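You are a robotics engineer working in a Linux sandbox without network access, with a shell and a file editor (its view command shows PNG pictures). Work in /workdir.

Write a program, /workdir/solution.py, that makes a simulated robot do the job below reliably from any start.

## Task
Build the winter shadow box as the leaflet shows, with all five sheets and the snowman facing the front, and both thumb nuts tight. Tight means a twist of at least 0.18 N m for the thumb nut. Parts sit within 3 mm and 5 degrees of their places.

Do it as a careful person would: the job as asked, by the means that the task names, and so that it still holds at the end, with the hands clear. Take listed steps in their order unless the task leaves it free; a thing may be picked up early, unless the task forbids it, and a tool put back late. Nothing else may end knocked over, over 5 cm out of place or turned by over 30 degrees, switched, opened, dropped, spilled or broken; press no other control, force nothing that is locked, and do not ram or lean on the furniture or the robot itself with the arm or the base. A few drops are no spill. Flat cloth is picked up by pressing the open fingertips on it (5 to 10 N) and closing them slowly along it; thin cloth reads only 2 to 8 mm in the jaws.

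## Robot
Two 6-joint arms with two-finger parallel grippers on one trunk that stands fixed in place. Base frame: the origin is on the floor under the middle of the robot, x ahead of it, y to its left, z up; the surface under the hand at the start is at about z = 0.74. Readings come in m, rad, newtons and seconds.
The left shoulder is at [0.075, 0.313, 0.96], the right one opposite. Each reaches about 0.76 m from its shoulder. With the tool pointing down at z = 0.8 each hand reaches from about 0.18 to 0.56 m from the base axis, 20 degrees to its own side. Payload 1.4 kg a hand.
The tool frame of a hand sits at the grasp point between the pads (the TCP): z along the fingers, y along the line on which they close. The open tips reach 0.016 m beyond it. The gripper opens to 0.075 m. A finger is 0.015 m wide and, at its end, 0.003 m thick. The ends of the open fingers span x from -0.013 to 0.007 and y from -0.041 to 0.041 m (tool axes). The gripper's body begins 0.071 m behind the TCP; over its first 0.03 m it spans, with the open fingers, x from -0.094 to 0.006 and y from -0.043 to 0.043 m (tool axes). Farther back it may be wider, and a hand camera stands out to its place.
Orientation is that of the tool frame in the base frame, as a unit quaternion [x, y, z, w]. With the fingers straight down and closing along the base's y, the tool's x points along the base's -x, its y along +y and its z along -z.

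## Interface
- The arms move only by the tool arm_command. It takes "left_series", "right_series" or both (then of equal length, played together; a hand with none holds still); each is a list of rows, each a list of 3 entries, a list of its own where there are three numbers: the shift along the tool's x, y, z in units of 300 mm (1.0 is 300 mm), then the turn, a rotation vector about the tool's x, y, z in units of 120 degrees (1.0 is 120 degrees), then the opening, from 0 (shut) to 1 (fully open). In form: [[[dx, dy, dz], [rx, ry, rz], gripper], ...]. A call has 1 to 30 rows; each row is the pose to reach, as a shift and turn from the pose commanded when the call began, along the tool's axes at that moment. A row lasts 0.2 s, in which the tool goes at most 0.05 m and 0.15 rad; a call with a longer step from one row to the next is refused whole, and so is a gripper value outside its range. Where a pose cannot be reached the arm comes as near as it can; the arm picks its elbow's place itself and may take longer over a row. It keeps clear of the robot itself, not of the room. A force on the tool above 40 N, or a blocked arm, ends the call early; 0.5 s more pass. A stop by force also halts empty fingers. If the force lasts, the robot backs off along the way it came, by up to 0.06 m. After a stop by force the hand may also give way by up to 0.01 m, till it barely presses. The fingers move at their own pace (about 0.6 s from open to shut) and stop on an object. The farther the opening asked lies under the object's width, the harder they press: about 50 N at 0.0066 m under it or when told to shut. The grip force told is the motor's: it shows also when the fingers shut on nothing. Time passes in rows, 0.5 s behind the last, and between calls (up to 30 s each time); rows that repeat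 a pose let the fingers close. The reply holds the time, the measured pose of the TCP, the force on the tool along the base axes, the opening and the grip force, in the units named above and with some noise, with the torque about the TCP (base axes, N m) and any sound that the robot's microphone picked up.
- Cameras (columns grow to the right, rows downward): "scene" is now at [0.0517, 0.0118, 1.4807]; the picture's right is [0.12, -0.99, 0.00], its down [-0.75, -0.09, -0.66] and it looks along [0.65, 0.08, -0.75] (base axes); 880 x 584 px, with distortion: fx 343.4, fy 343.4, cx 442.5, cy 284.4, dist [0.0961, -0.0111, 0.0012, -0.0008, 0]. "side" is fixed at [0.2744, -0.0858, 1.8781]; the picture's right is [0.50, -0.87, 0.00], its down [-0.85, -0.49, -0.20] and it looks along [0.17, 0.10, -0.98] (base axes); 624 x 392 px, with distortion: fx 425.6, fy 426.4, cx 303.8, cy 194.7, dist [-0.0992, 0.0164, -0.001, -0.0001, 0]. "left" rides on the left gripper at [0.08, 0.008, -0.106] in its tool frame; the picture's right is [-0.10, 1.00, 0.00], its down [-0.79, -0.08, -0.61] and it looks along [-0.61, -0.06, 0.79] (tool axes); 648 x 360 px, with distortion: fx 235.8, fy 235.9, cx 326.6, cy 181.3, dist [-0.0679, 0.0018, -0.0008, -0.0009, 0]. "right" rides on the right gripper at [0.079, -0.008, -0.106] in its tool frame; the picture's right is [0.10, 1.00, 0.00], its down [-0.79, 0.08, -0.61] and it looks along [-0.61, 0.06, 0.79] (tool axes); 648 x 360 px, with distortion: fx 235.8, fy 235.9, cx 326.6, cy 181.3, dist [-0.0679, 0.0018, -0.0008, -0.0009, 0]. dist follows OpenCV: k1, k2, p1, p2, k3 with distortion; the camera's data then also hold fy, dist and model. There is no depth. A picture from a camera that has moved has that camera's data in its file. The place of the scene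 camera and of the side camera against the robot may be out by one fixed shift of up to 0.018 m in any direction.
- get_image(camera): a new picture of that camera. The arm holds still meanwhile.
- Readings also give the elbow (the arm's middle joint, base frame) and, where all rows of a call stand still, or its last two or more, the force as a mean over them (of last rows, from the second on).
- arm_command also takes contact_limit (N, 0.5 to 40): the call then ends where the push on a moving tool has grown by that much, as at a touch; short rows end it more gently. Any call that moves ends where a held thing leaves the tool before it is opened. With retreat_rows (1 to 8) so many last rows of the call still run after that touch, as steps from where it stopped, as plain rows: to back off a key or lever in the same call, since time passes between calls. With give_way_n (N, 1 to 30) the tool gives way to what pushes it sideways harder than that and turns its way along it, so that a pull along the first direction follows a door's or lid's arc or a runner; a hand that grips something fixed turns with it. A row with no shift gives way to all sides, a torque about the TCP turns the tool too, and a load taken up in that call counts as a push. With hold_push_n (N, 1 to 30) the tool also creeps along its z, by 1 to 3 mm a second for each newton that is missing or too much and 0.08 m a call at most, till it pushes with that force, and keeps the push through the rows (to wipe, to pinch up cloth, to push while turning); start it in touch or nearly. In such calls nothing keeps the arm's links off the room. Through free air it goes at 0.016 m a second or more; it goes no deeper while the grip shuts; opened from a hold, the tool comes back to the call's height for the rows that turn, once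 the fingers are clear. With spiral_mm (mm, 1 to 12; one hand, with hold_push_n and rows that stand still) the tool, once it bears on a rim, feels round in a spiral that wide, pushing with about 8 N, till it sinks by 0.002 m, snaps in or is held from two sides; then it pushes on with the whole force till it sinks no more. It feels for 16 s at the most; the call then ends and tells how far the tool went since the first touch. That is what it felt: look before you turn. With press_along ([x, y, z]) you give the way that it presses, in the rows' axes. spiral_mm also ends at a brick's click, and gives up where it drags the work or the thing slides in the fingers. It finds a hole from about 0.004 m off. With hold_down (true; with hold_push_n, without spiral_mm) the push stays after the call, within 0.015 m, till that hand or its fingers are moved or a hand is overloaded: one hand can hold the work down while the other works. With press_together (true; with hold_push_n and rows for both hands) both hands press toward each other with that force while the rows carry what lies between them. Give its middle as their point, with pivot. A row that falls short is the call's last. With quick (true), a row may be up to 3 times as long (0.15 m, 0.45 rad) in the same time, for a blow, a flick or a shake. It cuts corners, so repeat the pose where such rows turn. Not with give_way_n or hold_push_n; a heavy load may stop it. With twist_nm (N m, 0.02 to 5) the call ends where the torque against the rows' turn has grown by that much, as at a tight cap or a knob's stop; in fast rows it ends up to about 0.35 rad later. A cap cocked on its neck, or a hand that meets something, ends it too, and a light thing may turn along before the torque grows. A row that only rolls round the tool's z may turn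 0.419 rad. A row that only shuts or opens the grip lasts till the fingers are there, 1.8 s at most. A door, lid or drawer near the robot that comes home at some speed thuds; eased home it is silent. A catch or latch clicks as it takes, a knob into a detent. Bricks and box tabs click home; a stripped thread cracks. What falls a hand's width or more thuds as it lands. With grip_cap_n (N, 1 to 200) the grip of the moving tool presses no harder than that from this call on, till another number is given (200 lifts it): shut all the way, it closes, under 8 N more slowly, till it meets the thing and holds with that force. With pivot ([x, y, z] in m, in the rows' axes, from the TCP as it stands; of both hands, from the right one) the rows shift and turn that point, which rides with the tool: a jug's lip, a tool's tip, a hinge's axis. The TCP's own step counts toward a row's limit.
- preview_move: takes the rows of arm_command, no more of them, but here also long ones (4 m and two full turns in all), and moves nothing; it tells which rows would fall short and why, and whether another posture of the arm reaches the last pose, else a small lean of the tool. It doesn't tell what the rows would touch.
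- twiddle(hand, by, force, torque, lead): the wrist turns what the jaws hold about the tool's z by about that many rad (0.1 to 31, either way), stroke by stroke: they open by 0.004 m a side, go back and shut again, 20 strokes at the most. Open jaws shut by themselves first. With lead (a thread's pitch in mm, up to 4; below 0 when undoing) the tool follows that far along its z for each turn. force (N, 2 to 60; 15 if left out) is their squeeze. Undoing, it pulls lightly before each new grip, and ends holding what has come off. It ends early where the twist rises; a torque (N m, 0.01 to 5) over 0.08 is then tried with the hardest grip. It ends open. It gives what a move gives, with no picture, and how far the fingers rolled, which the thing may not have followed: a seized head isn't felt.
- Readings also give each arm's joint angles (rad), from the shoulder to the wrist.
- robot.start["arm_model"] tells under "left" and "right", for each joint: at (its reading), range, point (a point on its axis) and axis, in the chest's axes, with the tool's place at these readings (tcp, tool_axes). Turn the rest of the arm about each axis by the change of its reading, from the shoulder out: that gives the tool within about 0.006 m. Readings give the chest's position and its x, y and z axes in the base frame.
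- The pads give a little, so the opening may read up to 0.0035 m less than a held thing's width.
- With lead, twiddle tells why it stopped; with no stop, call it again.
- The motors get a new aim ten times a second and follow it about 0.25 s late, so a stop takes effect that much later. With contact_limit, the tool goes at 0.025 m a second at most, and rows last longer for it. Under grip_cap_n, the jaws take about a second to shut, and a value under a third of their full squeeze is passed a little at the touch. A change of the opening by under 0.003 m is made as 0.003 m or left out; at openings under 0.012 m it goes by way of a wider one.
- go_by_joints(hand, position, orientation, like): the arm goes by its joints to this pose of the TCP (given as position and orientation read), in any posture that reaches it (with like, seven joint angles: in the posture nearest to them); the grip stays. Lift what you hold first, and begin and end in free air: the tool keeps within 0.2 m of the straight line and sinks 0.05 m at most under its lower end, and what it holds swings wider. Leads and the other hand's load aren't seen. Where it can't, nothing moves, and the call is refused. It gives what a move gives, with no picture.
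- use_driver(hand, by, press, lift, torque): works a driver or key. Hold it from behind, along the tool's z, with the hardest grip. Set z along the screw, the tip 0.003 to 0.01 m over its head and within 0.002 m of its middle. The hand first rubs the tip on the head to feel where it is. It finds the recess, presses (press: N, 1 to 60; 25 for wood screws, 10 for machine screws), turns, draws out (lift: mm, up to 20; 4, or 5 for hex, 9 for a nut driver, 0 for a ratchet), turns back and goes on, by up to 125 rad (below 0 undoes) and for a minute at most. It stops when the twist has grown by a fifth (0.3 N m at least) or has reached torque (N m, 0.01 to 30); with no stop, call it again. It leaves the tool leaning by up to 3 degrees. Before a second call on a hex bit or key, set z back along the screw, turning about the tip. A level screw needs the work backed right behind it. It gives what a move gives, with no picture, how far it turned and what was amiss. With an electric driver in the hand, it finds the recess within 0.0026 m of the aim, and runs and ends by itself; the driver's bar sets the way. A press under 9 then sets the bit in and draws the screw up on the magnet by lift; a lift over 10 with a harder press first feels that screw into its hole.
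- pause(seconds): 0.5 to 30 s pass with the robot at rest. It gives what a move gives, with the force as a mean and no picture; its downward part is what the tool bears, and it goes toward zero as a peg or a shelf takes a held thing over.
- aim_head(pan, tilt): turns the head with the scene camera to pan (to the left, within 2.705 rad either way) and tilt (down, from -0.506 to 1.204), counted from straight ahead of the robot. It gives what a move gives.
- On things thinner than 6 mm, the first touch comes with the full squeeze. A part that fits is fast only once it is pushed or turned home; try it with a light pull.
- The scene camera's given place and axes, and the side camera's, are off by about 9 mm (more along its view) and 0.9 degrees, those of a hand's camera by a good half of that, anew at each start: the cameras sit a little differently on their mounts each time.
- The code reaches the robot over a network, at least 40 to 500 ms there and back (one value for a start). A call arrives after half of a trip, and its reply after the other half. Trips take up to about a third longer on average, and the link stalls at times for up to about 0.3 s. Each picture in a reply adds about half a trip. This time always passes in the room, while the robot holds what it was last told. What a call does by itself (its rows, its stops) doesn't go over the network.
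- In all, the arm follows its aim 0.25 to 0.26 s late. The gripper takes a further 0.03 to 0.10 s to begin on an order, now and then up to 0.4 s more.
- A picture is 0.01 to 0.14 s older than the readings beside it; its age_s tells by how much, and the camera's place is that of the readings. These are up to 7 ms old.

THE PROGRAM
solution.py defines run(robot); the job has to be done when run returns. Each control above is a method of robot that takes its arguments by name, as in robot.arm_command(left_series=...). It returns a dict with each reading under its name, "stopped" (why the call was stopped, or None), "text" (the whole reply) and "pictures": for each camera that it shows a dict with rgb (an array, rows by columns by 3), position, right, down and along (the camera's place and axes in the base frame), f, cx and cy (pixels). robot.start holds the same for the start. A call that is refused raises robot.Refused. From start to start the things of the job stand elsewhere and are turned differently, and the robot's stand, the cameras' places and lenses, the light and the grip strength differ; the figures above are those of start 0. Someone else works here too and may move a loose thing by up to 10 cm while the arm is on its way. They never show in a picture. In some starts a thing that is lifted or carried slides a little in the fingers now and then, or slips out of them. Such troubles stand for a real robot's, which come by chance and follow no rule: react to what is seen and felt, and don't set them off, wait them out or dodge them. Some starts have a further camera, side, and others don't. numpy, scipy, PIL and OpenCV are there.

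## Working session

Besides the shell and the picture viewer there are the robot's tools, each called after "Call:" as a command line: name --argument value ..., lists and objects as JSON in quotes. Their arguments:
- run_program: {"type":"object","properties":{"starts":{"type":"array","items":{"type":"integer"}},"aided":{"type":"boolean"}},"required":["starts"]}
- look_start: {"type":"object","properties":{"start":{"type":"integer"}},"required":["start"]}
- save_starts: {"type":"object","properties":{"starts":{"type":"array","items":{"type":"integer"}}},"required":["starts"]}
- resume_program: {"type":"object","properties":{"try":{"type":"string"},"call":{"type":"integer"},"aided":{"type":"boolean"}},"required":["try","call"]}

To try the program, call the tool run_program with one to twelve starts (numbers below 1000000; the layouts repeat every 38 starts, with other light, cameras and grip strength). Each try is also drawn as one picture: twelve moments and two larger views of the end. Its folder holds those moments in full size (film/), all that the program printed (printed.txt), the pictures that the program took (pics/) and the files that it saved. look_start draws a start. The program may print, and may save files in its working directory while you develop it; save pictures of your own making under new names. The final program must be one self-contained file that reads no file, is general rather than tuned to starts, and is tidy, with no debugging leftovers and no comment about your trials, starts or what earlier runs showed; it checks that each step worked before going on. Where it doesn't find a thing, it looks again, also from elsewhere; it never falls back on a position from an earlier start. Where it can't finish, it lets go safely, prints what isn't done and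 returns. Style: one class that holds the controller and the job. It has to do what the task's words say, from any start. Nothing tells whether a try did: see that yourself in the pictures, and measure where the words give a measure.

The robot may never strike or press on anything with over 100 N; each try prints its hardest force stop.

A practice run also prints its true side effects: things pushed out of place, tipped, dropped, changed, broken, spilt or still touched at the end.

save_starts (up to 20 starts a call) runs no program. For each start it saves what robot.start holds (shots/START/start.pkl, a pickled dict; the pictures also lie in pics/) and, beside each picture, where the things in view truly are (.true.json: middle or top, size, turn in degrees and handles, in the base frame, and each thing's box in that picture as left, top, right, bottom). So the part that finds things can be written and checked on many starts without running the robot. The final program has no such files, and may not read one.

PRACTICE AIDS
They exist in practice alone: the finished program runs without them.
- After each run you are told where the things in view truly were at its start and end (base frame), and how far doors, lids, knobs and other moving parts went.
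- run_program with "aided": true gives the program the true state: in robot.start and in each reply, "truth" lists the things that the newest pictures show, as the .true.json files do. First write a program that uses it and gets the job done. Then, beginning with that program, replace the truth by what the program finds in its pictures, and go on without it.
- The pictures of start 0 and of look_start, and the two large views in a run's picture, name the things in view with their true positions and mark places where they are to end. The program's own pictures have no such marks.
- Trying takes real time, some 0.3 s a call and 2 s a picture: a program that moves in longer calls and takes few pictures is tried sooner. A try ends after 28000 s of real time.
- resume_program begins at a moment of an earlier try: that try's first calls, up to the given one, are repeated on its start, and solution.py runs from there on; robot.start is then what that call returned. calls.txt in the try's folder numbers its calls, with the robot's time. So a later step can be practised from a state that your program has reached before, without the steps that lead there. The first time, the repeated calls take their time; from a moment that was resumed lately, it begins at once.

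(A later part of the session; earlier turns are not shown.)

```bash
cd /workdir && cat src/h_plan.py src/i_handle.py src/j_job.py
```

```text
    # ------------------------------------------------------------ planning

    def where(self, name):
        thing = self.things[name]
        return (self.box if thing.hand is None else self.tool(thing.hand)) @ thing.pose

    def put(self, name, T, hand=None):
        """Notes where a thing is: against the box, or against the hand that holds it."""
        self.things[name] = SimpleNamespace(pose=inv(self.box if hand is None else self.tool(hand)) @ T, hand=hand)

    def held(self, hand):
        return next((name for name, thing in self.things.items() if thing.hand == hand), None)

    def solids(self, *skipped):
        """The box, the board and all known things."""
        solids = moved_solids(self.box, FRAME_SOLIDS + BOARD_SOLIDS)
        for name in self.things.keys() - set(skipped):
            solids += moved_solids(self.where(name), PARTS[name].solids)
        return solids

    def obstacles(self, *skipped):
        """The solids, the studs, the table, the robot's chest, and the zone in which the leaflet stands."""
        studs = [solid((-3, -3, 123), (3, 3, 141.5), self.box @ pose((x, y, 0))) for x, y in STUDS]
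        return self.solids(*skipped) + studs + BODY + [
            solid((-1, -1, 0), (2, 1, self.table), scale=1),
            solid((min(self.back, 1), -1, 0), (2, 1, self.table + 0.3), scale=1)]

    def surroundings(self, hand):
        """All that a hand must keep clear of, with the other arm as it stands."""
        other = OTHER[hand]
        joints = skeleton(other, self.joints(other))[1]
        arm = [solid((-45,) * 3, (45,) * 3, pose(p)) for p in np.linspace(joints[2], joints[3], 4)]
        return self.obstacles(self.held(hand)) + arm + [solid((-100, -50, -220), (110, 50, 20), self.tool(other))]

    def clearance(self, hand, q, opening, solids, load=None):
        """The gap that the arm leaves at true joint angles q; load holds points that ride with the tool."""
        T, joints, _ = skeleton(hand, q)
        points, room = hand_points(hand, round(opening / MM))
        if load is not None:
            points, room = np.vstack([points, load]), np.r_[room, np.zeros(len(load))]
        links = np.vstack([np.linspace(joints[2], joints[3], 5), joints[4]])
        points, room = apply(self.mount(hand), np.vstack([apply(T, points), links])), np.r_[room, [0.045] * 6]
        solids = near(points[:-3] if joints[3, 2] > 0.95 else points, solids, 0.03)
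        return min(0.03, distance(points, room, solids)) if solids else 0.03

    def load(self, hand):
        name = self.held(hand)
        return name and solid_points(moved_solids(self.things[name].pose, PARTS[name].solids))

    def room_at(self, hand, poses, opening, solids):
        """The least of the clearances at some tool poses; far below zero if one is out of reach."""
        if min(self.reserve(hand, T) for T in poses) < 0:
            return -1.0
        return min(self.clearance(hand, self.solve(hand, T), opening, solids) for T in poses)

    def leg(self, hand, a, b, straight, shares):
        """Joint angles at some shares of the way from a to b, going by the joints or on a straight line."""
        if not straight:
            return [a + (b - a) * share for share in shares]
        A, B = forward(hand, a), forward(hand, b)
        shift, spin = B[:3, 3] - A[:3, 3], logm(A[:3, :3].T @ B[:3, :3])
        return [inverse(hand, pose(A[:3, 3] + share * shift, A[:3, :3] @ rotv(share * spin))) for share in shares]

    def route(self, hand, goal, margin):
        """The legs of a way to a tool pose that keeps a margin wherever its ends allow it."""
        solids, load, opening = self.surroundings(hand), self.load(hand), self.opening(hand)
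        first, last = self.joints(hand), self.solve(hand, goal)
        ends = [(q, self.clearance(hand, q, opening, solids, load)) for q in (first, last)]

        def free(a, b, straight=False):
            for q in self.leg(hand, a, b, straight, np.linspace(0, 1, 2 + int(length(a, b) / 0.012))):
                needed = min(gap - 0.002 + (0.0 if straight else 0.15 * length(q, end)) for end, gap in ends)
                if self.clearance(hand, q, opening, solids, load) < min(margin, needed):
                    return False
            return True

        def exits(q):
            T = self.tool(hand, q)
            poses = [shifted(T, dz=up) @ pose((0, 0, -back)) for up, back in
                     ((0.04, 0), (0, 0.05), (0.04, 0.04), (0.08, 0), (0.06, 0.1), (0.14, 0), (0.13, 0.08))]
            ways = [self.solve(hand, T) for T in poses if self.reserve(hand, T) > 0]
            return [q] + [way for way in ways if free(q, way, True)]

        if free(first, last):
            return [(first, last, False)]
        outs, ins = exits(first), exits(last)
        for a, b in sorted(itertools.product(outs, ins), key=lambda pair: length(first, *pair, last)):
            if free(a, b):
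                return [(first, a, True), (a, b, False), (b, last, True)]
        vias = [(first + last) / 2 + self.random.normal([0, -0.35, -0.1, 0, 0, 0], 0.3) for _ in range(40)]
        for via in sorted(vias, key=lambda via: length(first, via, last)) + [self.solve(hand, self.home(hand))]:
            if slack(via) > 0.1 and self.clearance(hand, via, opening, solids, load) > margin:
                a, b = (next((q for q in side[::-1][:4] if free(q, via)), None) for side in (outs, ins))
                if a is not None and b is not None:
                    return [(first, a, True), (a, via, False), (via, b, False), (b, last, True)]
        return None

    def travel(self, hand, goal):
        """Moves a hand through free air to a pose."""
        for _ in range(3):
            legs = self.route(hand, goal, 0.018) or self.route(hand, goal, 0.007)
            if not legs:
                break
            pace, path = 0.03 if self.held(hand) else 0.05, [legs[0][0]]
            for a, b, straight in (leg for leg in legs if length(*leg[:2]) > 0):
                count = 2 + int(max(length(a, b) * (1.6 if straight else 1.0), np.abs(b - a).max() / 2) / pace)
                path += self.leg(hand, a, b, straight, eased(count))
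            if self.drive({hand: path[1:] + path[-1:]}):
                return
        raise Trouble(f"the {hand} hand finds no free way to {goal[:3, 3].round(3)}")

    def home(self, hand):
        return pose((0.24, 0.42 * SIDE[hand], self.table + 0.27), aim(0.4 * SIDE[hand]))

    def park(self, hand):
        if np.linalg.norm(self.tool(hand)[:3, 3] - self.home(hand)[:3, 3]) > 0.03:
            self.travel(hand, self.home(hand))

    def viewpoint(self, hand, point, yaw, elevation, reach, below=12 * DEG):
        """A tool pose from which the camera sees a point from that direction, below the middle of its picture."""
        R = aim(yaw, 90 * DEG - elevation - 37.7 * DEG + below)
        sight = rz(yaw) @ [math.cos(elevation), 0, -math.sin(elevation)]
        return pose(point - reach * sight - R @ self.eye(hand)[:3, 3], R)

    def look_at(self, hand, point, yaw=0.0, elevation=55 * DEG, reach=0.19, skipped=()):
        """Brings a hand's camera as near to the wished viewpoint as is free, and takes a picture."""
        solids, screens = self.surroundings(hand), self.solids(*skipped)
        choices = itertools.product(np.arange(-6, 7) * 20 * DEG, np.array([0, -12, 12, -24, 24]) * DEG, (0, 0.04, 0.09, 0.15))
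        for turn, rise, back in sorted(choices, key=lambda c: abs(c[0]) + 1.5 * abs(c[1]) + 6 * c[2]):
            T = self.viewpoint(hand, point, yaw + turn, elevation + rise, reach + back)
            if self.room_at(hand, [T], self.opening(hand), solids) > 0.02:
                sight = np.linspace(point, (T @ self.eye(hand))[:3, 3], 30)[2:]
                if distance(sight, 0.0, screens) > 0.004:
                    self.travel(hand, T)
                    return self.snap(hand)
        raise Trouble(f"the {hand} hand cannot look at {point.round(3)}")

    # ------------------------------------------------------------ picking and placing

    def grasps(self, name, at):
        """Ways to grip a thing that is at a given pose: a cost, the tool's pose, and the width between the pads."""
        part, circle_yaws, along = PARTS[name], np.arange(-12, 12) * 15 * DEG, 0.0
        if part is SHEET:
            ways = [(heading(at) + s * 90 * DEG, part.width, 0.0) for s in (1, -1)]
            pitches, along = {25: 0.0, 35: 0.1, 15: 0.2, 45: 0.5}, 0.01
        elif part is ROOF:
            ways = [(heading(at) + k * 90 * DEG, 18 * MM if k % 2 else 34.4 * MM, 0.3 * (k % 2)) for k in range(4)]
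            pitches = {15: 0.0, 25: 0.05, 0: 0.1, 35: 0.3}
        elif part is NUT:
            ways, pitches = [(yaw, part.width, 0.0) for yaw in circle_yaws], {0: 0.0, 10: 0.3, 20: 0.6, 30: 1.0}
        elif lies(at):
            ways = [(heading(at, 2) + (turn + skew) * DEG, part.width + abs(skew) * 0.3 * MM, abs(skew) / 10)
                    for turn in (0, 180) for skew in (0, -20, 20)]
            pitches = dict.fromkeys((44, 36, 24, 12, 0, -15, -30), 0.0)
        else:
            ways = [(yaw, part.width, 1.0 if part is SNOWMAN and abs(math.sin(yaw - heading(at))) > 0.85 else 0.0)
                    for yaw in circle_yaws]
            pitches = {25: 0.0, 35: 0.05, 12: 0.05, 45: 0.3, 0: 0.2}
        waist = apply(at, (0, along, part.waist))
        return [(cost + extra, pose(waist, aim(yaw, pitch * DEG)) @ pose(-PINCH), width)
                for yaw, width, cost in ways for pitch, extra in pitches.items()]

    @staticmethod
    def backed(T, gap):
        """The tool pose drawn back from T, both upward and along the fingers."""
        return pose(gap * unit(np.array([0, 0, 1.0]) - T[:3, 2])) @ T

    def rate(self, hand, poses, width, solids):
        """The cost of using a hand at these poses with a thing between its pads, and the opening to use there."""
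        reserve = min(self.reserve(hand, T) for T in poses)
        for gap in (0.018, 0.011) if reserve > 0 else ():
            room = self.room_at(hand, poses, width + gap, solids)
            if room > 0.0015:
                q = self.solve(hand, poses[0])
                stretch = max(0.0, 0.9 - q[2]) + 0.1 * abs(q[5]) + 0.3 * max(0.0, abs(q[4] - math.pi / 2) - 0.7)
                return stretch + 3 * max(0.0, 0.15 - reserve) + 100 * max(0.0, 0.006 - room) + 30 * (0.018 - gap), width + gap
        return math.inf, None

    def plan(self, name, at, goals, hands=tuple(SIDE), rise=0.03, first_fit=False):
        """The cheapest way to carry a thing from a pose to one of some goals with one grip.

        A goal is a cost, a pose, and whether the thing may be turned about the upright there.
        """
        best, part = SimpleNamespace(cost=math.inf), PARTS[name]
        obstacles = self.obstacles(name)
        for (cost, T, width), hand in itertools.product(sorted(self.grasps(name, at), key=lambda g: g[0]), hands):
            if cost >= best.cost or self.reserve(hand, T) < 0:
                continue
            pick_cost, opening = None, None
            for goal_cost, goal, end in sorted(self.endings(hand, part, inv(at) @ T, goals), key=lambda e: e[0])[:12]:
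                if pick_cost is None:
                    lifted = shifted(T, dz=WALL_TOP + 0.01 if part is SHEET else 0.03)
                    pick_cost, opening = self.rate(hand, [T, self.backed(T, 0.025), self.backed(T, 0.05), lifted],
                                                   width, obstacles)
                if cost + pick_cost + goal_cost >= best.cost:
                    break
                end_cost, release = self.rate(hand, [end, self.backed(end, 0.04), shifted(end, dz=rise)],
                                              width - 0.004, obstacles)
                if cost + pick_cost + goal_cost + end_cost < best.cost:
                    best = SimpleNamespace(cost=cost + pick_cost + goal_cost + end_cost, hand=hand, grasp=inv(at) @ T,
                                           width=width, opening=opening, goal=inv(self.box) @ goal, release=release, rise=rise, final=False)
                    if first_fit:
                        return best
        return best if best.cost < math.inf else None

    def endings(self, hand, part, grasp, goals):
        """The poses of thing and tool, within a hand's reach, in which a grasp can end at the goals."""
        for cost, goal, any_turn in goals:
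            R = goal[:3, :3] @ grasp[:3, :3]
            if abs(R[2, 1]) > 0.12:
                continue
            pitch = math.atan2(-R[2, 0], -R[2, 2])
            lean = 0.0 if lies(goal) else max(0.0, -34 * DEG - pitch)
            if pitch > 50 * DEG or lean > 24 * DEG:
                continue
            stance = pose((0, 0, 12.6 * MM * math.sin(lean)), rotv(-lean * R[:, 1]) @ goal[:3, :3])
            for turn in np.arange(18) * 20 * DEG if any_turn else (0.0,):
                T = pose(goal[:3, 3], rz(turn)) @ stance
                if self.reserve(hand, T @ grasp) > 0:
                    askew = abs(wrap(heading(T) - math.pi)) if part is SNOWMAN and self.face_known else 0.0
                    yield cost + 3 * lean + 0.1 * abs(self.solve(hand, T @ grasp)[5]) + 0.5 * askew, T, T @ grasp

    def take(self, name, plan):
        """Grips a thing as planned, looking at it on the way, and lifts it."""
        hand, part = plan.hand, PARTS[name]
        self.park(OTHER[hand])
        self.grip(hand, plan.opening)
        expected = self.where(name)
        self.travel(hand, self.backed(expected @ plan.grasp, 0.05))
        for gap in (0.022, 0.0):
            view = self.snap(hand)
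            if not self.refit(name, view):
                raise Moved(name)
            change = untwist(inv(expected) @ self.where(name))
            if np.linalg.norm(change[:3]) > 0.009 or np.linalg.norm(change[3:]) > 0.2:
                raise Moved()
            goal = self.level(self.where(name) @ plan.grasp, expected @ plan.grasp)
            self.straight(hand, self.backed(goal, gap), 0.006)
            if gap:
                self.settle(hand, self.backed(goal, gap), tolerance=1.0 * MM)
        print("DBG at grasp", untwist(inv(goal) @ self.tool(hand))*1000)
        width = self.grip(hand, 0.0, GRIP_FORCE[name])
        print("DBG gripped", width, untwist(inv(goal) @ self.tool(hand))*1000)
        if not plan.width - 0.0037 < width < plan.width + 0.003 and not (name in FIGURES and 0.02 < width < 0.033):
            self.grip(hand, plan.opening)
            self.straight(hand, self.backed(goal, 0.05))
            raise Moved(name)
        grip = inv(self.tool(hand)) @ self.where(name)
        grip[1, 3] -= apply(grip, (0, 0, part.waist))[1] if part is not SHEET else 0
        self.put(name, self.tool(hand) @ grip, hand)
        self.straight(hand, shifted(self.tool(hand), dz=0.03), 0.006)

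    @staticmethod
    def level(T, planned):
        """T with the planned tilt: turned from the plan about the upright alone."""
        turn = heading(T, 1) - heading(planned, 1)
        return pose(apply(T, PINCH), rz(turn) @ planned[:3, :3]) @ pose(-PINCH)

    def fetch(self, name, make_plan):
        """Takes a thing in hand by a plan that is made anew whenever the thing turns out to be elsewhere."""
        for _ in range(6):
            plan = make_plan()
            if plan is None:
                raise Trouble(f"no hand can carry the {name} from where it is")
            print("DBG plan", name, round(plan.cost,2), plan.hand, round(plan.opening,3), plan.goal[:3,3]*1000, dbg_angles(self.where(name) @ plan.grasp), dbg_angles(plan.goal @ plan.grasp))
            try:
                self.take(name, plan)
                return plan
            except Moved as moved:
                if moved.args:
                    self.find(name)
                    self.examine(name)
        raise Trouble(f"the {name} cannot be gripped")

    def tool_over(self, name, plan, height):
        """The tool pose that holds a thing at some height over its goal."""
        part, grip, goal = PARTS[name], self.things[name].pose, self.box @ plan.goal
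        if not part.own and not (name == "snowman" and plan.final):
            goal = closest_twin(part, goal, goal @ plan.grasp @ grip)
        return shifted(goal, dz=height) @ inv(grip)

    def hover(self, name, plan, height):
        """Carries a held thing to a small height over its goal, and looks how it sits in the hand."""
        hand = plan.hand
        self.travel(hand, self.tool_over(name, plan, plan.rise))
        view = self.snap(hand)
        self.refit_held(name, view, *([self.overview()] if name in SLOTS else []))
        if name == "snowman" and plan.final:
            self.read_face(view)
        self.sight_box(view)
        self.straight(hand, self.tool_over(name, plan, height), 0.005)
        self.settle(hand, self.tool_over(name, plan, height), self.things[name].pose[:3, 3])
        print("DBG hover", untwist(inv(self.box @ plan.goal) @ self.where(name))*1000)

    def lower(self, name, plan, height, force, step=0.004):
        """Lowers a held thing to some height over its goal. Tells how far above that it has stopped."""
        self.straight(plan.hand, self.tool_over(name, plan, height), step, force=[0, 0, -force])
        print("DBG lowered", untwist(inv(self.box @ plan.goal) @ self.where(name))*1000)
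        return self.where(name)[2, 3] - (self.box @ plan.goal)[2, 3] - height

    def let_go(self, hand, opening, back=0.045):
        name, here = self.held(hand), self.tool(hand)
        self.straight(hand, here)
        if name:
            self.put(name, self.where(name))
        self.grip(hand, opening)
        self.straight(hand, self.backed(here, back), 0.008)

    def free_spots(self, name):
        """Places on the board with room round them, each with a cost."""
        solids = [piece for other in self.things.keys() - {name}
                  for piece in moved_solids(self.where(other), PARTS[other].solids)]
        solids += moved_solids(self.box, FRAME_SOLIDS[1:])
        places = [(x, y) for x in (-88, -55, -20, 15) for y in (128, *range(-135, -340, -33))] + [(-96, 0)]
        spots = []
        for x, y in places:
            T = self.box @ pose((x * MM, y * MM, BOARD_TOP))
            gap = distance(apply(T, [(0, 0, 0.005), (0, 0, 0.02)]), 0.0, solids)
            if gap > 0.036 and (name in NUTS or y):
                spots.append((20 * max(0.0, 0.07 - gap) + np.linalg.norm(T[:2, 3] - self.where(name)[:2, 3]), T))
        return sorted(spots, key=lambda spot: spot[0])

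    def plan_aside(self, name, good=lambda T: True):
        """A plan that stands a thing on a free spot that is good; failing that, one that lays it down handier."""
        at, part, spots = self.where(name), PARTS[name], self.free_spots(name)
        plans = (self.plan(name, at, [(cost, T, True)]) for cost, T in spots if good(T))
        best = min(itertools.islice(filter(None, plans), 3), key=lambda plan: plan.cost, default=None)
        if best or not lies(at):
            return best
        for (_, spot), turn in itertools.product(spots, (150, 180, 120, 210, 240)):
            T = shifted(spot, dz=part.lying[1]) @ pose(R=rz(turn * DEG - heading(at, 2)) @ at[:3, :3])
            T = T @ pose((0, 0, -part.height / 2))
            if distance(solid_points(moved_solids(T, part.solids)), 0.0, self.solids(name)[1:]) > 0.015:
                plan = self.plan(name, at, [(0.0, T, False)])
                if plan and self.plan(name, T, [(0.0, spot, True)], first_fit=True):
                    return plan
        return None

    def set_aside(self, name, plan):
        """Puts a held thing down at its plan's goal, and looks how it has come to rest."""
        self.hover(name, plan, 0.008)
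        self.lower(name, plan, 0.0, 1.0)
        self.let_go(plan.hand, plan.release)
        if not lies(plan.goal):
            self.put(name, self.box @ pose((*plan.goal[:2, 3], BOARD_TOP), rz(heading(plan.goal))))
        self.examine(name)

    def bring(self, name, seats, rise):
        """Takes a thing in a grip that serves for one of its seats, first putting it aside as often as that needs.

        The seats are poses against the box.
        """
        def to_seat(at, first_fit=False):
            goals = [(0.0, self.box @ seat, name != "snowman" and not PARTS[name].own) for seat in seats]
            return self.plan(name, at, goals, rise=rise, first_fit=first_fit)

        def make_plan():
            plan = None if lies(self.where(name)) else to_seat(self.where(name))
            if plan:
                plan.final = True
            return plan or self.plan_aside(name, lambda T: to_seat(T @ pose(R=rz(math.pi)), True))

        for _ in range(5):
            plan = self.fetch(name, make_plan)
            if plan.final:
                return plan
            self.set_aside(name, plan)
        raise Trouble(f"the {name} cannot be brought into a grip that serves")

    # ------------------------------------------------------------ the job

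    def prepare(self):
        """Finds the box and all parts, and calibrates both arms against the box."""
        for hand in SIDE:
            self.park(hand)
        for pan in (0.0, -0.3, 0.3):
            self.note(self.robot.aim_head(pan=pan, tilt=1.0))
            view = self.snap("scene")
            if self.find_box(view) and self.sight_box(view) and self.find_sheets(view):
                break
        else:
            raise Trouble("the box and its sheets are nowhere to be seen")
        self.back = self.box[0, 3] + BOARD_HIGH[0]
        for name in ("roof", *FIGURES, *NUTS):
            self.find_in(view, name)
        for hand, s in SIDE.items():
            self.grip(hand, JAW)
            calibrated = self.calibrate_eye(hand)
            seen = 0
            for yaw, elevation, reach in ((20, 50, 0.33), (60, 60, 0.3), (-10, 35, 0.3), (35, 70, 0.28), (80, 45, 0.3),
                                          (10, 55, 0.27), (45, 40, 0.27)):
                view = self.look_at(hand, apply(self.box, (-0.01, 0, 0.05)), -s * yaw * DEG, elevation * DEG, reach)
                seen += self.sight_box(view, search=seen < 2)
                calibrated = calibrated or self.calibrate_eye(hand)
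                if seen == 5:
                    break
            if seen < 3 or not calibrated:
                raise Trouble(f"the {hand} hand's camera cannot be calibrated")
            self.park(hand)
        self.back = self.box[0, 3] + BOARD_HIGH[0] + 0.01
        self.home_of_box = self.box
        missing = [name for name in PARTS if name not in self.things]
        if missing:
            self.find(*missing)

    def haul(self, starts, shift):
        """Slides the board along x with both hands, which begin at the given poses."""
        steps = math.ceil(abs(shift) / 0.012)
        force = {hand: np.array([math.copysign(4.0, shift), 0, -2.0]) for hand in SIDE}
        for k in itertools.chain(range(1, steps + 1), [steps] * 12):
            goals = {hand: shifted(starts[hand], dx=shift * k / steps) for hand in SIDE}
            paths = {hand: [self.solve(hand, T) for T in (shifted(goals[hand], dx=-shift / steps / 2), goals[hand])]
                     for hand in SIDE}
            self.drive(paths, {hand: [force[hand]] * 2 for hand in SIDE})
            misses = {hand: apply(goals[hand], PINCH) - apply(self.tool(hand), PINCH) for hand in SIDE}
            for hand, miss in misses.items():
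                force[hand] = np.clip(force[hand] + miss * [200, 100, 0], -16, 16)
            if k == steps and all(miss[0] * np.sign(shift) < 0.003 for miss in misses.values()):
                break

    def draw_board_near(self):
        """Pulls the board, by the frame's walls, to where the hands reach all of the box from above."""
        shift = WORK_X - self.box[0, 3]
        for hand in SIDE:
            self.park(hand)
        for hand, T in self.wall_grips().items():
            self.grip(hand, 0.042)
            self.travel(hand, shifted(T, dx=-0.035, dz=0.015))
            self.sight_box(self.snap(hand))
            self.straight(hand, T)
        print("DBG walls", [self.grip(hand, 0.0, 40) for hand in SIDE])
        before = {hand: self.tool(hand) for hand in SIDE}
        self.haul(before, shift)
        self.drive({hand: [self.joints(hand)] * 2 for hand in SIDE})
        self.state[48:50] += np.mean([apply(self.tool(hand), PINCH) - apply(before[hand], PINCH) for hand in SIDE], 0)[:2]
        self.loosen_box(0.005, 0.02)
        for hand in SIDE:
            self.grip(hand, 0.042)
        for hand in SIDE:
            self.straight(hand, shifted(self.tool(hand), dx=-0.01, dz=0.11))
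            self.park(hand)
        for hand, s in SIDE.items():
            for yaw in (20, 60):
                self.sight_box(self.look_at(hand, apply(self.box, (0, 0, 0.06)), -s * yaw * DEG, 60 * DEG, 0.27), True)
            self.park(hand)
        self.find("roof", *FIGURES, *NUTS)

    def wall_grips(self):
        return {hand: self.box @ pose((WALL_FRONT + 0.014, s * WALL_MIDDLE, 0.05), aim(0, 42 * DEG)) @ pose(-PINCH)
                for hand, s in SIDE.items()}

    def hinders_pull(self, name):
        """Whether a loose thing would be swept along, might topple off the board, or is in the hands' way."""
        T, part = self.where(name), PARTS[name]
        solids, x, y = moved_solids(T, part.solids), *apply(inv(self.box), T[:3, 3])[:2]
        if lies(T) or x < BOARD_LOW[0] + 0.011 or y < BOARD_LOW[1] + 0.011:
            movers = moved_solids(self.box, BOARD_SOLIDS[:1]) + moved_solids(self.where("roof"), ROOF.solids)
            points = solid_points(solids)
            if any(distance(points + [way, 0, 0], 0.0, movers) < 0.015
                   for way in np.linspace(0, self.box[0, 3] - WORK_X, 12)):
                return True
        return any(self.clearance(hand, self.solve(hand, shifted(grip, dx=dx, dz=dz)), 0.042, solids) < 0.008
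                   for hand, grip in self.wall_grips().items() for dx, dz in ((0, 0), (-0.035, 0.015)))

    def clear_the_way(self):
        for _ in range(8):
            name = next((name for name in FIGURES + NUTS if self.hinders_pull(name)), None)
            if name is None:
                return
            self.examine(name)
            self.set_aside(name, self.fetch(name, lambda: self.plan_aside(name)))
        raise Trouble("the way for the board cannot be cleared")

    def fit_figure(self, name):
        seat = pose(np.r_[RINGS[name], FLOOR_TOP], rz(math.pi))
        self.examine(name)
        plan = self.bring(name, [seat], 0.03)
        self.hover(name, plan, 0.009)
        self.lower(name, plan, 0.0, 2.0)
        self.let_go(plan.hand, plan.release)
        self.inspect(name, 0.0, 45 * DEG)
        print("DBG end", name, untwist(inv(self.box @ seat) @ self.where(name))*1000)

    def fit_sheet(self, name):
        seat = pose((SLOTS[name], 0, FLOOR_TOP))
        plan = self.bring(name, [seat], 0.118)
        self.straight(plan.hand, shifted(self.tool(plan.hand), dz=0.1))
        self.hover(name, plan, 0.107)
        self.lower(name, plan, 0.085, 1.5)
        self.lower(name, plan, 0.0, 3.0, 0.008)
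        self.let_go(plan.hand, 0.012)
        self.put(name, self.box @ seat)

    def fit_roof(self):
        seats = [pose((STUDS[0, 0], 0, WALL_TOP), rz(turn)) for turn in (0, math.pi)]
        plan = self.bring("roof", seats, 0.04)
        self.hover("roof", plan, 0.023)
        self.lower("roof", plan, 0.0, 3.0)
        self.let_go(plan.hand, plan.release)
        self.inspect("roof")
```

```bash
cd /workdir && cat src/c_vision.py src/d_colour.py dev.py; cat b1.py; ls; cat common.py
```

```text
# ---------------------------------------------------------------- pictures

def make_view(picture):
    left, _, right = np.linalg.svd(np.array([picture["right"], picture["down"], picture["along"]], float).T)
    rgb = np.asarray(picture["rgb"])
    return SimpleNamespace(
        rgb=rgb, soft=cv2.GaussianBlur(np.sqrt(rgb.astype(np.float32) + 12), (0, 0), 0.6),
        pose=pose(picture["position"], left @ right), size=np.array(rgb.shape[1::-1]),
        focus=np.array([picture["f"], picture.get("fy", picture["f"])]),
        centre=np.array([picture["cx"], picture["cy"]]), dist=picture.get("dist", [0] * 5),
        covered=np.zeros(rgb.shape[:2], np.uint8))


def to_pixels(view, seen):
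    """Pixels of points that are given in the camera's axes."""
    depth = np.maximum(seen[..., 2], 1e-3)
    x, y = np.clip(seen[..., 0] / depth, -2, 2), np.clip(seen[..., 1] / depth, -2, 2)
    k1, k2, p1, p2, k3 = view.dist
    r2 = np.minimum(x * x + y * y, 4.2)
    k = 1 + r2 * (k1 + r2 * (k2 + r2 * k3))
    return np.stack([x * k + 2 * p1 * x * y + p2 * (r2 + 2 * x * x),
                     y * k + p1 * (r2 + 2 * y * y) + 2 * p2 * x * y], -1) * view.focus + view.centre


def project(view, points):
    return to_pixels(view, apply(inv(view.pose), points))


def rays(view, pixels):
    """Base-frame directions through the pixels."""
    pixels = np.asarray(pixels, float)
    seen = np.concatenate([(pixels - view.centre) / view.focus, np.ones_like(pixels[..., :1])], -1)
    for _ in range(20):
        seen[..., :2] += (pixels - to_pixels(view, seen)) / view.focus
    return unit(seen @ view.pose[:3, :3].T)


def at_height(view, pixels, z):
    way = rays(view, pixels)
    return view.pose[:3, 3] + way * (z - view.pose[2, 3]) / np.minimum(way[..., 2:], -1e-3)


def lookup(view, image, pixels):
    """Nearest-pixel values of a map; zero outside the picture."""
    index = np.rint(pixels).astype(int)
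    inside = ((index >= 0) & (index < view.size)).all(-1)
    index = np.clip(index, 0, view.size - 1)
    return image[index[..., 1], index[..., 0]] * inside


def in_sight(view, points, solids=()):
    """Which points lie in the picture, hidden neither by the robot nor by one of the solids."""
    seen = apply(inv(view.pose), points)
    pixels = to_pixels(view, seen)
    good = (seen[:, 2] > 0.02) & (np.abs(seen[:, :2]) < 1.8 * seen[:, 2:]).all(1)
    good &= ((pixels > 3) & (pixels < view.size - 4)).all(1) & (lookup(view, view.covered, pixels) == 0)
    for frame, low, high in solids:
        back = inv(frame)
        start = apply(back, points)
        way = apply(back, view.pose[:3, 3]) - start + 1e-12
        a, b = (low + 3e-4 - start) / way, (high - 3e-4 - start) / way
        enter, leave = np.minimum(a, b).max(1), np.maximum(a, b).min(1)
        good &= ~((enter < leave) & (leave > 0) & (enter < 1))
    return good


def cover(view, points, margin):
    """Marks the convex body with these corners as blocking the view."""
    seen = apply(inv(view.pose), points)
    seen = seen[seen[:, 2] > 0.005]
    if len(seen) > 2:
        hull = cv2.convexHull(np.rint(to_pixels(view, seen)).astype(np.int32))
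        cv2.fillConvexPoly(view.covered, hull, 1)
        cv2.polylines(view.covered, [hull], True, 1, 2 * margin)


def visible(view, outline, solids):
    """The rows of an outline that show, with their pixels and the edges' normals in the picture."""
    facing = ((view.pose[:3, 3] - outline[:, :3]) * outline[:, 6:]).sum(1) >= 0
    outline = outline[facing & in_sight(view, outline[:, :3], solids)]
    pixels = project(view, outline[:, :3])
    along = unit(project(view, outline[:, :3] + 1e-3 * outline[:, 3:6]) - pixels)
    return outline[:, :3], pixels, along[:, ::-1] * [1, -1]


def probe(view, pixels, normals, reach):
    """Distance along each normal to the likeliest edge within reach, and the weight that edge deserves."""
    steps = np.arange(-reach - 1, reach + 1.01, 0.5)
    profile = 0
    for aside in (-1, 0, 1):
        at = (pixels + aside * normals[:, ::-1] * [1, -1])[:, None] + normals[:, None] * steps[:, None]
        profile = profile + cv2.remap(view.soft, at.astype(np.float32), None, cv2.INTER_LINEAR,
                                      borderMode=cv2.BORDER_REPLICATE) / 3
    slope = np.linalg.norm(profile[:, 2:] - profile[:, :-2], axis=-1)
    before, middle, after, steps = slope[:, :-2], slope[:, 1:-1], slope[:, 2:], steps[2:-2]
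    merit = ((middle > before) & (middle >= after)) * np.minimum(middle, 0.8) * np.exp(-1.4 * (steps / reach) ** 2)
    best = np.arange(len(pixels)), merit.argmax(1)
    bend = np.minimum(before[best] - 2 * middle[best] + after[best], -1e-6)
    offsets = steps[best[1]] + np.clip(0.25 * (before[best] - after[best]) / bend, -0.5, 0.5)
    return offsets, np.clip((middle[best] - 0.08) / 0.25, 0, 1) * (merit[best] > 0)


def fit_pose(views, outline_of, start, spread_of_start, solids=(), own=(), reaches=(6, 4, 3, 2, 2)):
    """Fits a rigid thing to the edges in some views.

    outline_of(eye) gives its outline for a viewpoint in its own frame, own are its solids, and spread_of_start
    tells how far it may be from the start pose along and about its own axes.
    """
    T, prior = start, np.diag(1 / np.square(spread_of_start))
    found = SimpleNamespace(pose=start, match=0.0, count=0, information=np.zeros((6, 6)))
    for reach in reaches:
        rows = []
        for view in views:
            outline = moved(T, outline_of(apply(inv(T), view.pose[:3, 3])))
            points, pixels, normals = visible(view, outline, list(solids) + moved_solids(T, own))
            if len(points):
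                pull = np.stack([((project(view, points + 1e-5 * axis) - pixels) * normals).sum(1) / 1e-5
                                 for axis in T[:3, :3].T], 1)
                rows.append(np.c_[pull, np.cross(apply(inv(T), points), pull), *probe(view, pixels, normals, reach)])
        if not rows:
            return found
        rows = np.vstack(rows)
        J, offsets, strength = rows[:, :6], rows[:, 6], rows[:, 7]
        step, home = np.zeros(6), untwist(inv(T) @ start)
        for _ in range(6):
            miss = offsets - J @ step
            weights = strength / (1 + (4 * miss / reach) ** 2) ** 2
            information = J.T @ (J * weights[:, None])
            step = np.linalg.solve(information + prior, J.T @ (weights * offsets) + prior @ home)
        T = T @ twist(step)
        found = SimpleNamespace(pose=T, match=float(np.mean((np.abs(miss) < 0.8) & (strength > 0.1))),
                                count=len(J), information=information)
    return found


def edge_maps(view):
    """For eight directions of the normal, how much each pixel stands out as an edge."""
    soft = cv2.GaussianBlur(view.soft, (0, 0), 0.8)
    gx, gy = cv2.Sobel(soft, -1, 1, 0) / 8, cv2.Sobel(soft, -1, 0, 1) / 8
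    maps = []
    for a in np.arange(8) * math.pi / 8:
        c, s = np.float32(math.cos(a)), np.float32(math.sin(a))
        edge = np.linalg.norm(gx * c + gy * s, axis=2) - 1.5 * np.linalg.norm(gy * c - gx * s, axis=2)
        edge = cv2.dilate(np.clip(edge, 0, 0.3) * (view.covered == 0), np.ones((3, 3), np.uint8))
        maps.append(cv2.GaussianBlur(edge, (0, 0), 1.5) - 0.7 * cv2.GaussianBlur(edge, (0, 0), 8))
    return np.array(maps)


def edge_scores(view, maps, seen, normals):
    """The mean edge merit of each of several placings of the same outline points, given in the camera's axes."""
    bins = np.rint(np.arctan2(normals[:, 1], normals[:, 0]) * 8 / math.pi).astype(int) % 8
    pixels = to_pixels(view, seen)
    return sum(lookup(view, maps[k], pixels[:, bins == k]).sum(1) for k in range(8)) / max(1, len(bins))


def swings(view, outline, solids, span):
    """The few turns about the camera, of up to span, that bring an outline best onto the picture's edges."""
    points, _, normals = visible(view, outline, solids)
    across = np.arange(-span, span + 1e-6, 3 / view.focus[0])
    turns = np.array(list(itertools.product(across, across, np.linspace(-0.7, 0.7, 9) * span)))
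    seen = np.einsum("nj,kij->kni", apply(inv(view.pose), points[::2]), Rotation.from_rotvec(turns).as_matrix())
    scores, best = edge_scores(view, edge_maps(view), seen, normals[::2]), []
    for _ in range(3):
        turn = turns[scores.argmax()]
        scores[np.linalg.norm((turns - turn) * [1, 1, 0.4], axis=1) < 5 / view.focus[0]] = -np.inf
        best.append(view.pose @ pose(R=rotv(turn)) @ inv(view.pose))
    return best


def fit_box(view, box, solids, span=0.0):
    """Fits the frame in a view; a search, as far round as span, goes by the board as well."""
    outline = box_outline(apply(inv(box), view.pose[:3, 3]))
    if span:
        outline = np.vstack([outline, BOARD_OUTLINE])
    shifts = swings(view, moved(box, outline), solids, span) if span else [np.eye(4)]
    own = moved_solids(inv(box), solids)
    return max((fit_pose([view], lambda eye: outline, shift @ box, [0.02] * 3 + [0.08] * 3, own=own, reaches=reaches)
                for shift in shifts for reaches in ((6, 4, 3, 2, 2), (3, 3, 2, 2))), key=lambda fit: fit.match)


def ramp(value, zero, one):
    return np.clip((value - zero) / (one - zero), 0, 1)


def colour_maps(view):
    """For each of the kit's colours, how much each pixel has it."""
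    red, green, blue = np.log(cv2.GaussianBlur(view.rgb.astype(np.float32), (0, 0), 0.6) + 6).transpose(2, 0, 1)
    warm, cold, free = red - green, blue - green, view.covered == 0
    grey = free & (np.abs(warm) < 0.2) & (np.abs(cold) < 0.2)
    if grey.mean() > 0.05:
        warm, cold = warm - np.median(warm[grey]), cold - np.median(cold[grey])
    light = green - np.median(green[free])
    maps = {"pink": ramp(warm, 0.08, 0.35) * ramp(cold, -0.06, 0.1) * ramp(warm - cold, 0.8, 0.55)
            * ramp(warm - cold, -0.1, 0.05),
            "green": ramp(-warm, 0.2, 0.5) * ramp(-cold, 0.1, 0.3),
            "yellow": ramp(-cold, 0.55, 0.95) * ramp(warm, 0.6, 0.42) * ramp(warm, -0.1, 0.08),
            "red": ramp(warm - np.abs(cold), 0.5, 0.9),
            "orange": ramp(warm, 0.3, 0.55) * ramp(-cold, 0.15, 0.4),
            "blue": ramp(cold, 0.25, 0.5) * ramp(warm, 0.0, -0.2),
            "purple": ramp(cold, 0.3, 0.6) * ramp(warm, 0.0, 0.15),
            "white": ramp(np.hypot(warm, cold), 0.3, 0.15) * ramp(light, -0.7, 0.0),
            "black": ramp(light, -0.45, -0.95)}
    maps["wood"] = ramp(warm - cold, 0.15, 0.3) * ramp(warm - cold, 1.3, 0.9)
    maps.update({"not " + colour: 1 - maps[colour] for colour in ("yellow", "wood")})
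    return {colour: (image * free).astype(np.float32) for colour, image in maps.items()}


def peaks(image, blur, least, count):
    """The pixels of the highest hills of a map."""
    soft = cv2.GaussianBlur(image, (0, 0), blur)
    rows, columns = np.nonzero((soft == cv2.dilate(soft, np.ones((int(4 * blur) | 1,) * 2))) & (soft > least))
    return np.c_[columns, rows][np.argsort(-soft[rows, columns])[:count]].astype(float)


def paint_scores(view, maps, paint, poses):
    """How well a part's colours show at each of many poses, from 0 to 1."""
    seen, scores = inv(view.pose) @ poses, []
    for colour, dots in paint.items():
        points = np.einsum("nij,kj->nki", seen[:, :3, :3], dots[:, :3]) + seen[:, None, :3, 3]
        facing = np.maximum(-(np.einsum("nij,kj->nki", seen[:, :3, :3], dots[:, 3:]) * unit(points)).sum(-1), 0)
        shown = lookup(view, maps[colour], to_pixels(view, points))
        scores.append(((shown * facing).sum(1) + 0.3) / (facing.sum(1) + 0.6))
    return np.exp(np.mean(np.log(np.array(scores) + 0.01), 0))


def scatter(centre, span, count, turns):
    """Poses on a level grid round a point, with each of the given rotations."""
    steps = np.linspace(-span, span, count)
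    poses = np.tile(np.eye(4), (len(turns), count, count, 1, 1))
    poses[..., :3, :3] = np.array(turns)[:, None, None]
    poses[..., :3, 3] = centre + np.stack(np.broadcast_arrays(steps[:, None], steps, 0.0), -1)
    return poses.reshape(-1, 4, 4)


import pickle, base64, traceback, time, zlib
np.set_printoptions(precision=1, suppress=True, linewidth=200, legacy='1.25')
TRUE = {"snowman": "snowman", "fir": "fir figure", "roof": "roof", "first nut": "nut", "second nut": "nut"}
def dbg_angles(T): return 'yaw %.0f pitch %.0f' % (wrap(heading(T, 1) - math.pi / 2) / DEG, math.atan2(-T[2, 0], -T[2, 2]) / DEG)
class Counted:
    def __init__(s, robot, n=0): s.r, s.n, s.start, s.Refused, s.truth = robot, n, robot.start, robot.Refused, robot.start.get('truth', [])
    def __getattr__(s, k):
        def call(**kw):
            s.n += 1
            r = getattr(s.r, k)(**kw)
            if k == 'get_image': s.truth = r.get('truth', [])
            return r
        return call
class Dev(ShadowBoxBuilder):
    views = []; log = []
    def snap(self, camera):
        v = super().snap(camera); print(f'[{self.robot.n} p{len(Dev.views)}]', end=' ')
        Dev.views.append((camera, cv2.imencode('.png', v.rgb)[1], {k: x for k, x in vars(v).items() if k not in ('rgb', 'soft', 'covered')}, self.robot.truth, pickle.dumps(self.pack())))
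        return v
    def send(self, series, **o):
        r = super().send(series, **o)
        for h in series: Dev.log.append((h, inverse(h, self.arms[h].sent), self.arms[h].q, self.reading[h + '_ft_force'], self.reading[h + '_ft_torque']))
        return r
    def pack(self): return {k: v for k, v in vars(self).items() if k != 'robot'}
    def mark(self, tag):
        print(f'\n=== {tag} call {self.robot.n} clock {self.reading["clock"]} cpu {time.process_time():.0f}')
        pickle.dump(self.pack(), open(f'state_{self.robot.n}.pkl', 'wb'))
    def dbg_error(self, name, T=None):
        """truth minus estimate (mm), both taken against the box; then yaw and tilt"""
        T = self.where(name) if T is None else T
        ts = [t for t in self.robot.truth if TRUE.get(name, name + ' sheet') in t['name']]
        if not ts: return ''
        c = apply(T, (0, 0, ts[0]['size'][2] / 2)); t = min(ts, key=lambda t: np.linalg.norm(c - t['centre']))
        for f in self.robot.truth:
            if 'box frame' in f['name']: self.gauge = np.r_[np.array(f['centre'][:2]) - self.box[:2, 3], 0]
        return f"TRUE {(t['centre'] - c - getattr(self, 'gauge', 0)) * 1000} yaw {wrap((t['yaw'] - 90) * DEG) / DEG:.0f} vs {heading(T) / DEG:.0f} tilt {t['tilt']} vs {math.acos(min(1, T[2, 2])) / DEG:.0f}"
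def run(robot):
    b = Dev.__new__(Dev)
    if STATE: vars(b).update(pickle.loads(zlib.decompress(base64.b64decode(STATE)))); b.robot = Counted(robot, CALL)
    else: b.__init__(Counted(robot))
    try: body(b)
    except Exception: print(traceback.format_exc())
    finally: b.mark('end'); pickle.dump((Dev.views, Dev.log), open('rec.pkl', 'wb'))
def body(b):
    b.draw_board_near(); b.mark('pulled')
    for name in list(SLOTS)[:2]:
        b.fit_sheet(name); b.mark(name)
__pycache__
b1.py
b2.py
base.py
bundle.py
c2.py
close.pkl
common.py
dev.py
dq.pkl
e1.py
e2.py
e3.py
e4.py
e5.py
e6.py
geo.py
geo2.py
k2.py
kin.py
lib.py
mk.py
pics
reach.py
runs
shots
sights.pkl
solution.py
src
start0
sum.py
t1.py
t10.py
t11.py
t12.py
t13.py
t14.py
t15.py
t16.py
t17.py
t18.py
t19.py
t2.py
t20.py
t21.py
t22.py
t23.py
t3.py
t4.py
t5.py
t6.py
t7.py
t8.py
t9.py
v
views.pkl
views2.pkl
views3.pkl
views4.pkl
vis0.py
import pickle, json, numpy as np, cv2
def K(p): return np.array([[p['f'],0,p['cx']],[0,p.get('fy',p['f']),p['cy']],[0,0,1.]])
def Rc(p): return np.array([p['right'],p['down'],p['along']],float)
def proj(p,X):
    X=np.asarray(X,float); c=(X-np.asarray(p['position']))@Rc(p).T
    x=c[...,0]/c[...,2]; y=c[...,1]/c[...,2]; r2=x*x+y*y
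    k1,k2,p1,p2,k3=p['dist']; d=1+r2*(k1+r2*(k2+r2*k3))
    xd=x*d+2*p1*x*y+p2*(r2+2*x*x); yd=y*d+p1*(r2+2*y*y)+2*p2*x*y
    return np.stack([p['f']*xd+p['cx'],p['fy']*yd+p['cy']],-1)
def ortho(p,x0,x1,y0,y1,z,res):
    xs=np.arange(x1,x0,-res); ys=np.arange(y1,y0,-res)
    X=np.stack(np.broadcast_arrays(xs[:,None],ys[None,:],z),-1)
    uv=proj(p,X).astype(np.float32)
    return cv2.remap(p['rgb'],uv[...,0],uv[...,1],cv2.INTER_CUBIC)
def start(i): return pickle.load(open(f'/workdir/shots/{i}/start.pkl','rb'))
def truth(i,c='scene'): return json.load(open(f'/workdir/shots/{i}/pics/000_{c}.true.json'))['things']
def grid(ims,n):
    h=max(i.shape[0] for i in ims); w=max(i.shape[1] for i in ims)
    ims=[cv2.copyMakeBorder(i,0,h-i.shape[0],0,w-i.shape[1],cv2.BORDER_CONSTANT) for i in ims]
    while len(ims)%n: ims.append(np.zeros_like(ims[0]))
    return np.vstack([np.hstack(ims[j:j+n]) for j in range(0,len(ims),n)])
def save(name,rgb): cv2.imwrite('/workdir/v/'+name+'.png',np.ascontiguousarray(rgb[...,::-1]))
```

```bash
cd /workdir && sed -i "s|^load_class(open('/workdir/dev.py').read().split('def run(')\[0\])|ShadowBoxBuilder=load_class(open('/workdir/dev.py').read().split('def run(')[0])|" t23.py && cat t18.py | head -20; export OMP_NUM_THREADS=1; (timeout 550 python3 t23.py "range(0,38,2)" > /tmp/o0.txt 2>&1 &) ; timeout 550 python3 t23.py "range(1,38,2)" > /tmp/o1.txt 2>&1; sleep 5; cat /tmp/o0.txt /tmp/o1.txt
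```

```text
from lib import *
from t17 import alltruth
def box_of(i):
    T=alltruth(i); k,t=[(k,t) for k,t in T.items() if k.endswith('sheet')][0]
    return pose(np.r_[np.array(t['centre'][:2])-[{'fir':-76,'nig':-31,'fro':14,'sno':59,'vil':104}[k[:3]]*MM,.235],.74])
if __name__=='__main__':
  ims=[]
  for i in (1,3,4,7,9,12,14,20,23,25,31,34):
    v=make_view(start(i)['pictures']['scene']); B=box_of(i)
    P=np.stack(np.broadcast_arrays(np.arange(.2,-.3,-.002)[:,None],np.arange(.4,-.56,-.002)[None],.01),-1)
    ims.append(cv2.remap(v.rgb,project(v,apply(B,P)).astype(np.float32),None,cv2.INTER_LINEAR))
  save('a',grid(ims,3))
Traceback (most recent call last):
  File "/workdir/t23.py", line 24, in sim
    b.clear_the_way(); out.append(' |'); shift=WORK_X-b.box[0,3]
                                               ^^^^^^
NameError: name 'WORK_X' is not defined

During handling of the above exception, another exception occurred:

Traceback (most recent call last):
  File "/workdir/t23.py", line 37, in <module>
    for i in eval(sys.argv[1]): sim(i)
                                ~~~^^^
  File "/workdir/t23.py", line 34, in sim
    except Trouble as e: out.append(' !!'+str(e))
           ^^^^^^^
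NameError: name 'Trouble' is not defined
Traceback (most recent call last):
  File "/workdir/t23.py", line 24, in sim
    b.clear_the_way(); out.append(' |'); shift=WORK_X-b.box[0,3]
                                               ^^^^^^
NameError: name 'WORK_X' is not defined

During handling of the above exception, another exception occurred:

Traceback (most recent call last):
  File "/workdir/t23.py", line 37, in <module>
    for i in eval(sys.argv[1]): sim(i)
                                ~~~^^^
  File "/workdir/t23.py", line 34, in sim
    except Trouble as e: out.append(' !!'+str(e))
           ^^^^^^^
NameError: name 'Trouble' is not defined
```

```bash
cd /workdir && sed -i "s|^def world(i):|from lib import *\ndef world(i):|" t23.py; export OMP_NUM_THREADS=1; (timeout 550 python3 t23.py "range(0,38,2)" > /tmp/o0.txt 2>&1 &) ; timeout 550 python3 t23.py "range(1,38,2)" > /tmp/o1.txt 2>&1; sleep 5; cat /tmp/o0.txt /tmp/o1.txt
```

```text
0: sno:r0.3a | sno:r0.2 fir:l0.1 nig:l0.4 !!no plan village 8s
2: | sno:r0.4 fir:l0.1 nig:l0.4 !!no plan village 9s
4: sno:r0.3a fir:r0.3a | sno:r0.2 fir:l0.1 nig:l0.4 !!no plan village 23s
6: | sno:r0.2a sno:r0.2 fir:l0.1 nig:l0.4 !!no plan village 14s
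8: fir:r0.3a | sno:r0.6 fir:l0.1 nig:l0.4 !!no plan village 40s
10: !!no plan fir 0s
12: sno:r0.7a !!no plan fir 5s
14: sno:r0.1a | sno:r0.2 fir:l0.1 nig:l0.4 vil:l1.0 fir:l0.5 sno:l0.5 fro:l0.5 roo:r0.1 fir:r1.4 sec:r0.9 13s
16: sno:r2.5a | sno:r0.9 fir:l0.4 nig:l0.4 !!no plan village 11s
18: sno:r2.1a | sno:r1.2 fir:l0.1 nig:l0.4 !!no plan village 6s
20: !!no plan snowman 0s
22: fir:r1.7a | sno:l1.9 fir:r0.4 nig:l0.4 !!no plan village 14s
24: sno:r1.0a fir:r2.0a | sno:r0.5 fir:l0.2 nig:l0.4 !!no plan village 11s
26: sno:r0.1a fir:l0.8a | sno:r0.1 fir:l0.1 nig:l1.0 vil:l1.4a vil:l0.6a vil:l0.6a vil:l0.6a vil:l0.6a !!the village cannot be brought into a grip that serves 51s
28: | sno:r1.2 fir:l0.1 nig:l0.4 !!no plan village 6s
30: !!no plan snowman 0s
32: !!no plan fir 0s
34: sno:r2.1a | sno:r0.2a sno:r0.1 !!no plan fir 27s
1: sno:r1.4a | sno:r0.1 fir:l0.1 nig:l0.4 !!no plan village 12s
3: sno:r0.9a fir:r0.4a | sno:r0.2 fir:r0.3 nig:l0.4 vil:l1.0 fir:l0.5 sno:l0.5 fro:l0.5 roo:r0.2 fir:r1.5 sec:r0.9 35s
5: fir:r0.6a | sno:r1.6 fir:r0.4 nig:l0.4 !!no plan village 17s
7: | sno:r1.6a sno:r0.1 fir:r1.7a fir:l0.1 nig:l1.0 vil:l1.4a vil:l0.6a vil:l0.6a vil:l0.6a vil:l0.6a !!the village cannot be brought into a grip that serves 9s
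9: !!no plan fir 1s
11: | sno:r0.1 fir:r0.4 nig:l0.4 !!no plan village 14s
13: fir:r0.4a | sno:r0.7a sno:r0.2 fir:r0.4 nig:l0.4 vil:l1.0 fir:l0.5 sno:l0.5 fro:l0.5 roo:r0.1 fir:r1.5 sec:r0.9 25s
15: sno:r2.3a fir:r0.5a | sno:r0.2a sno:r0.2 fir:r0.3 nig:l0.4 vil:l1.0 fir:l0.5 sno:l0.5 fro:l0.5 roo:r0.1 fir:r1.5 sec:r0.9 27s
17: !!no plan snowman 0s
19: sno:r1.2a | sno:r0.2 fir:l0.2 nig:l0.4 !!no plan village 21s
21: sno:r1.0a fir:r0.3a | sno:r0.6 fir:r0.4 nig:l0.4 vil:l1.0 fir:l0.5 sno:l0.5 fro:l0.5 roo:r0.1 fir:r1.5 sec:r0.9 26s
23: fir:r1.8a | sno:r0.2 fir:l0.1 nig:l0.4 vil:l1.0 fir:l0.5 sno:l0.5 fro:l0.5 roo:r0.1 fir:r1.4 sec:r0.9 10s
25: !!no plan snowman 0s
27: fir:r0.2a | sno:r1.2 fir:l0.1 nig:l0.7 !!no plan village 8s
29: sno:r2.2a | sno:r0.5 fir:l0.1 nig:l0.4 !!no plan village 7s
31: sno:r0.3a fir:r2.2a | sno:r0.2 fir:l0.2 nig:l0.4 !!no plan village 7s
33: sno:r1.4a | sno:r0.2 fir:l0.1 nig:l0.7 !!no plan village 11s
35: sno:r0.1a | sno:r0.2 fir:l0.1 nig:l0.4 !!no plan village 6s
37: sno:r2.9a | sno:r0.9 fir:l0.4 nig:l0.4 !!no plan village 13s
```

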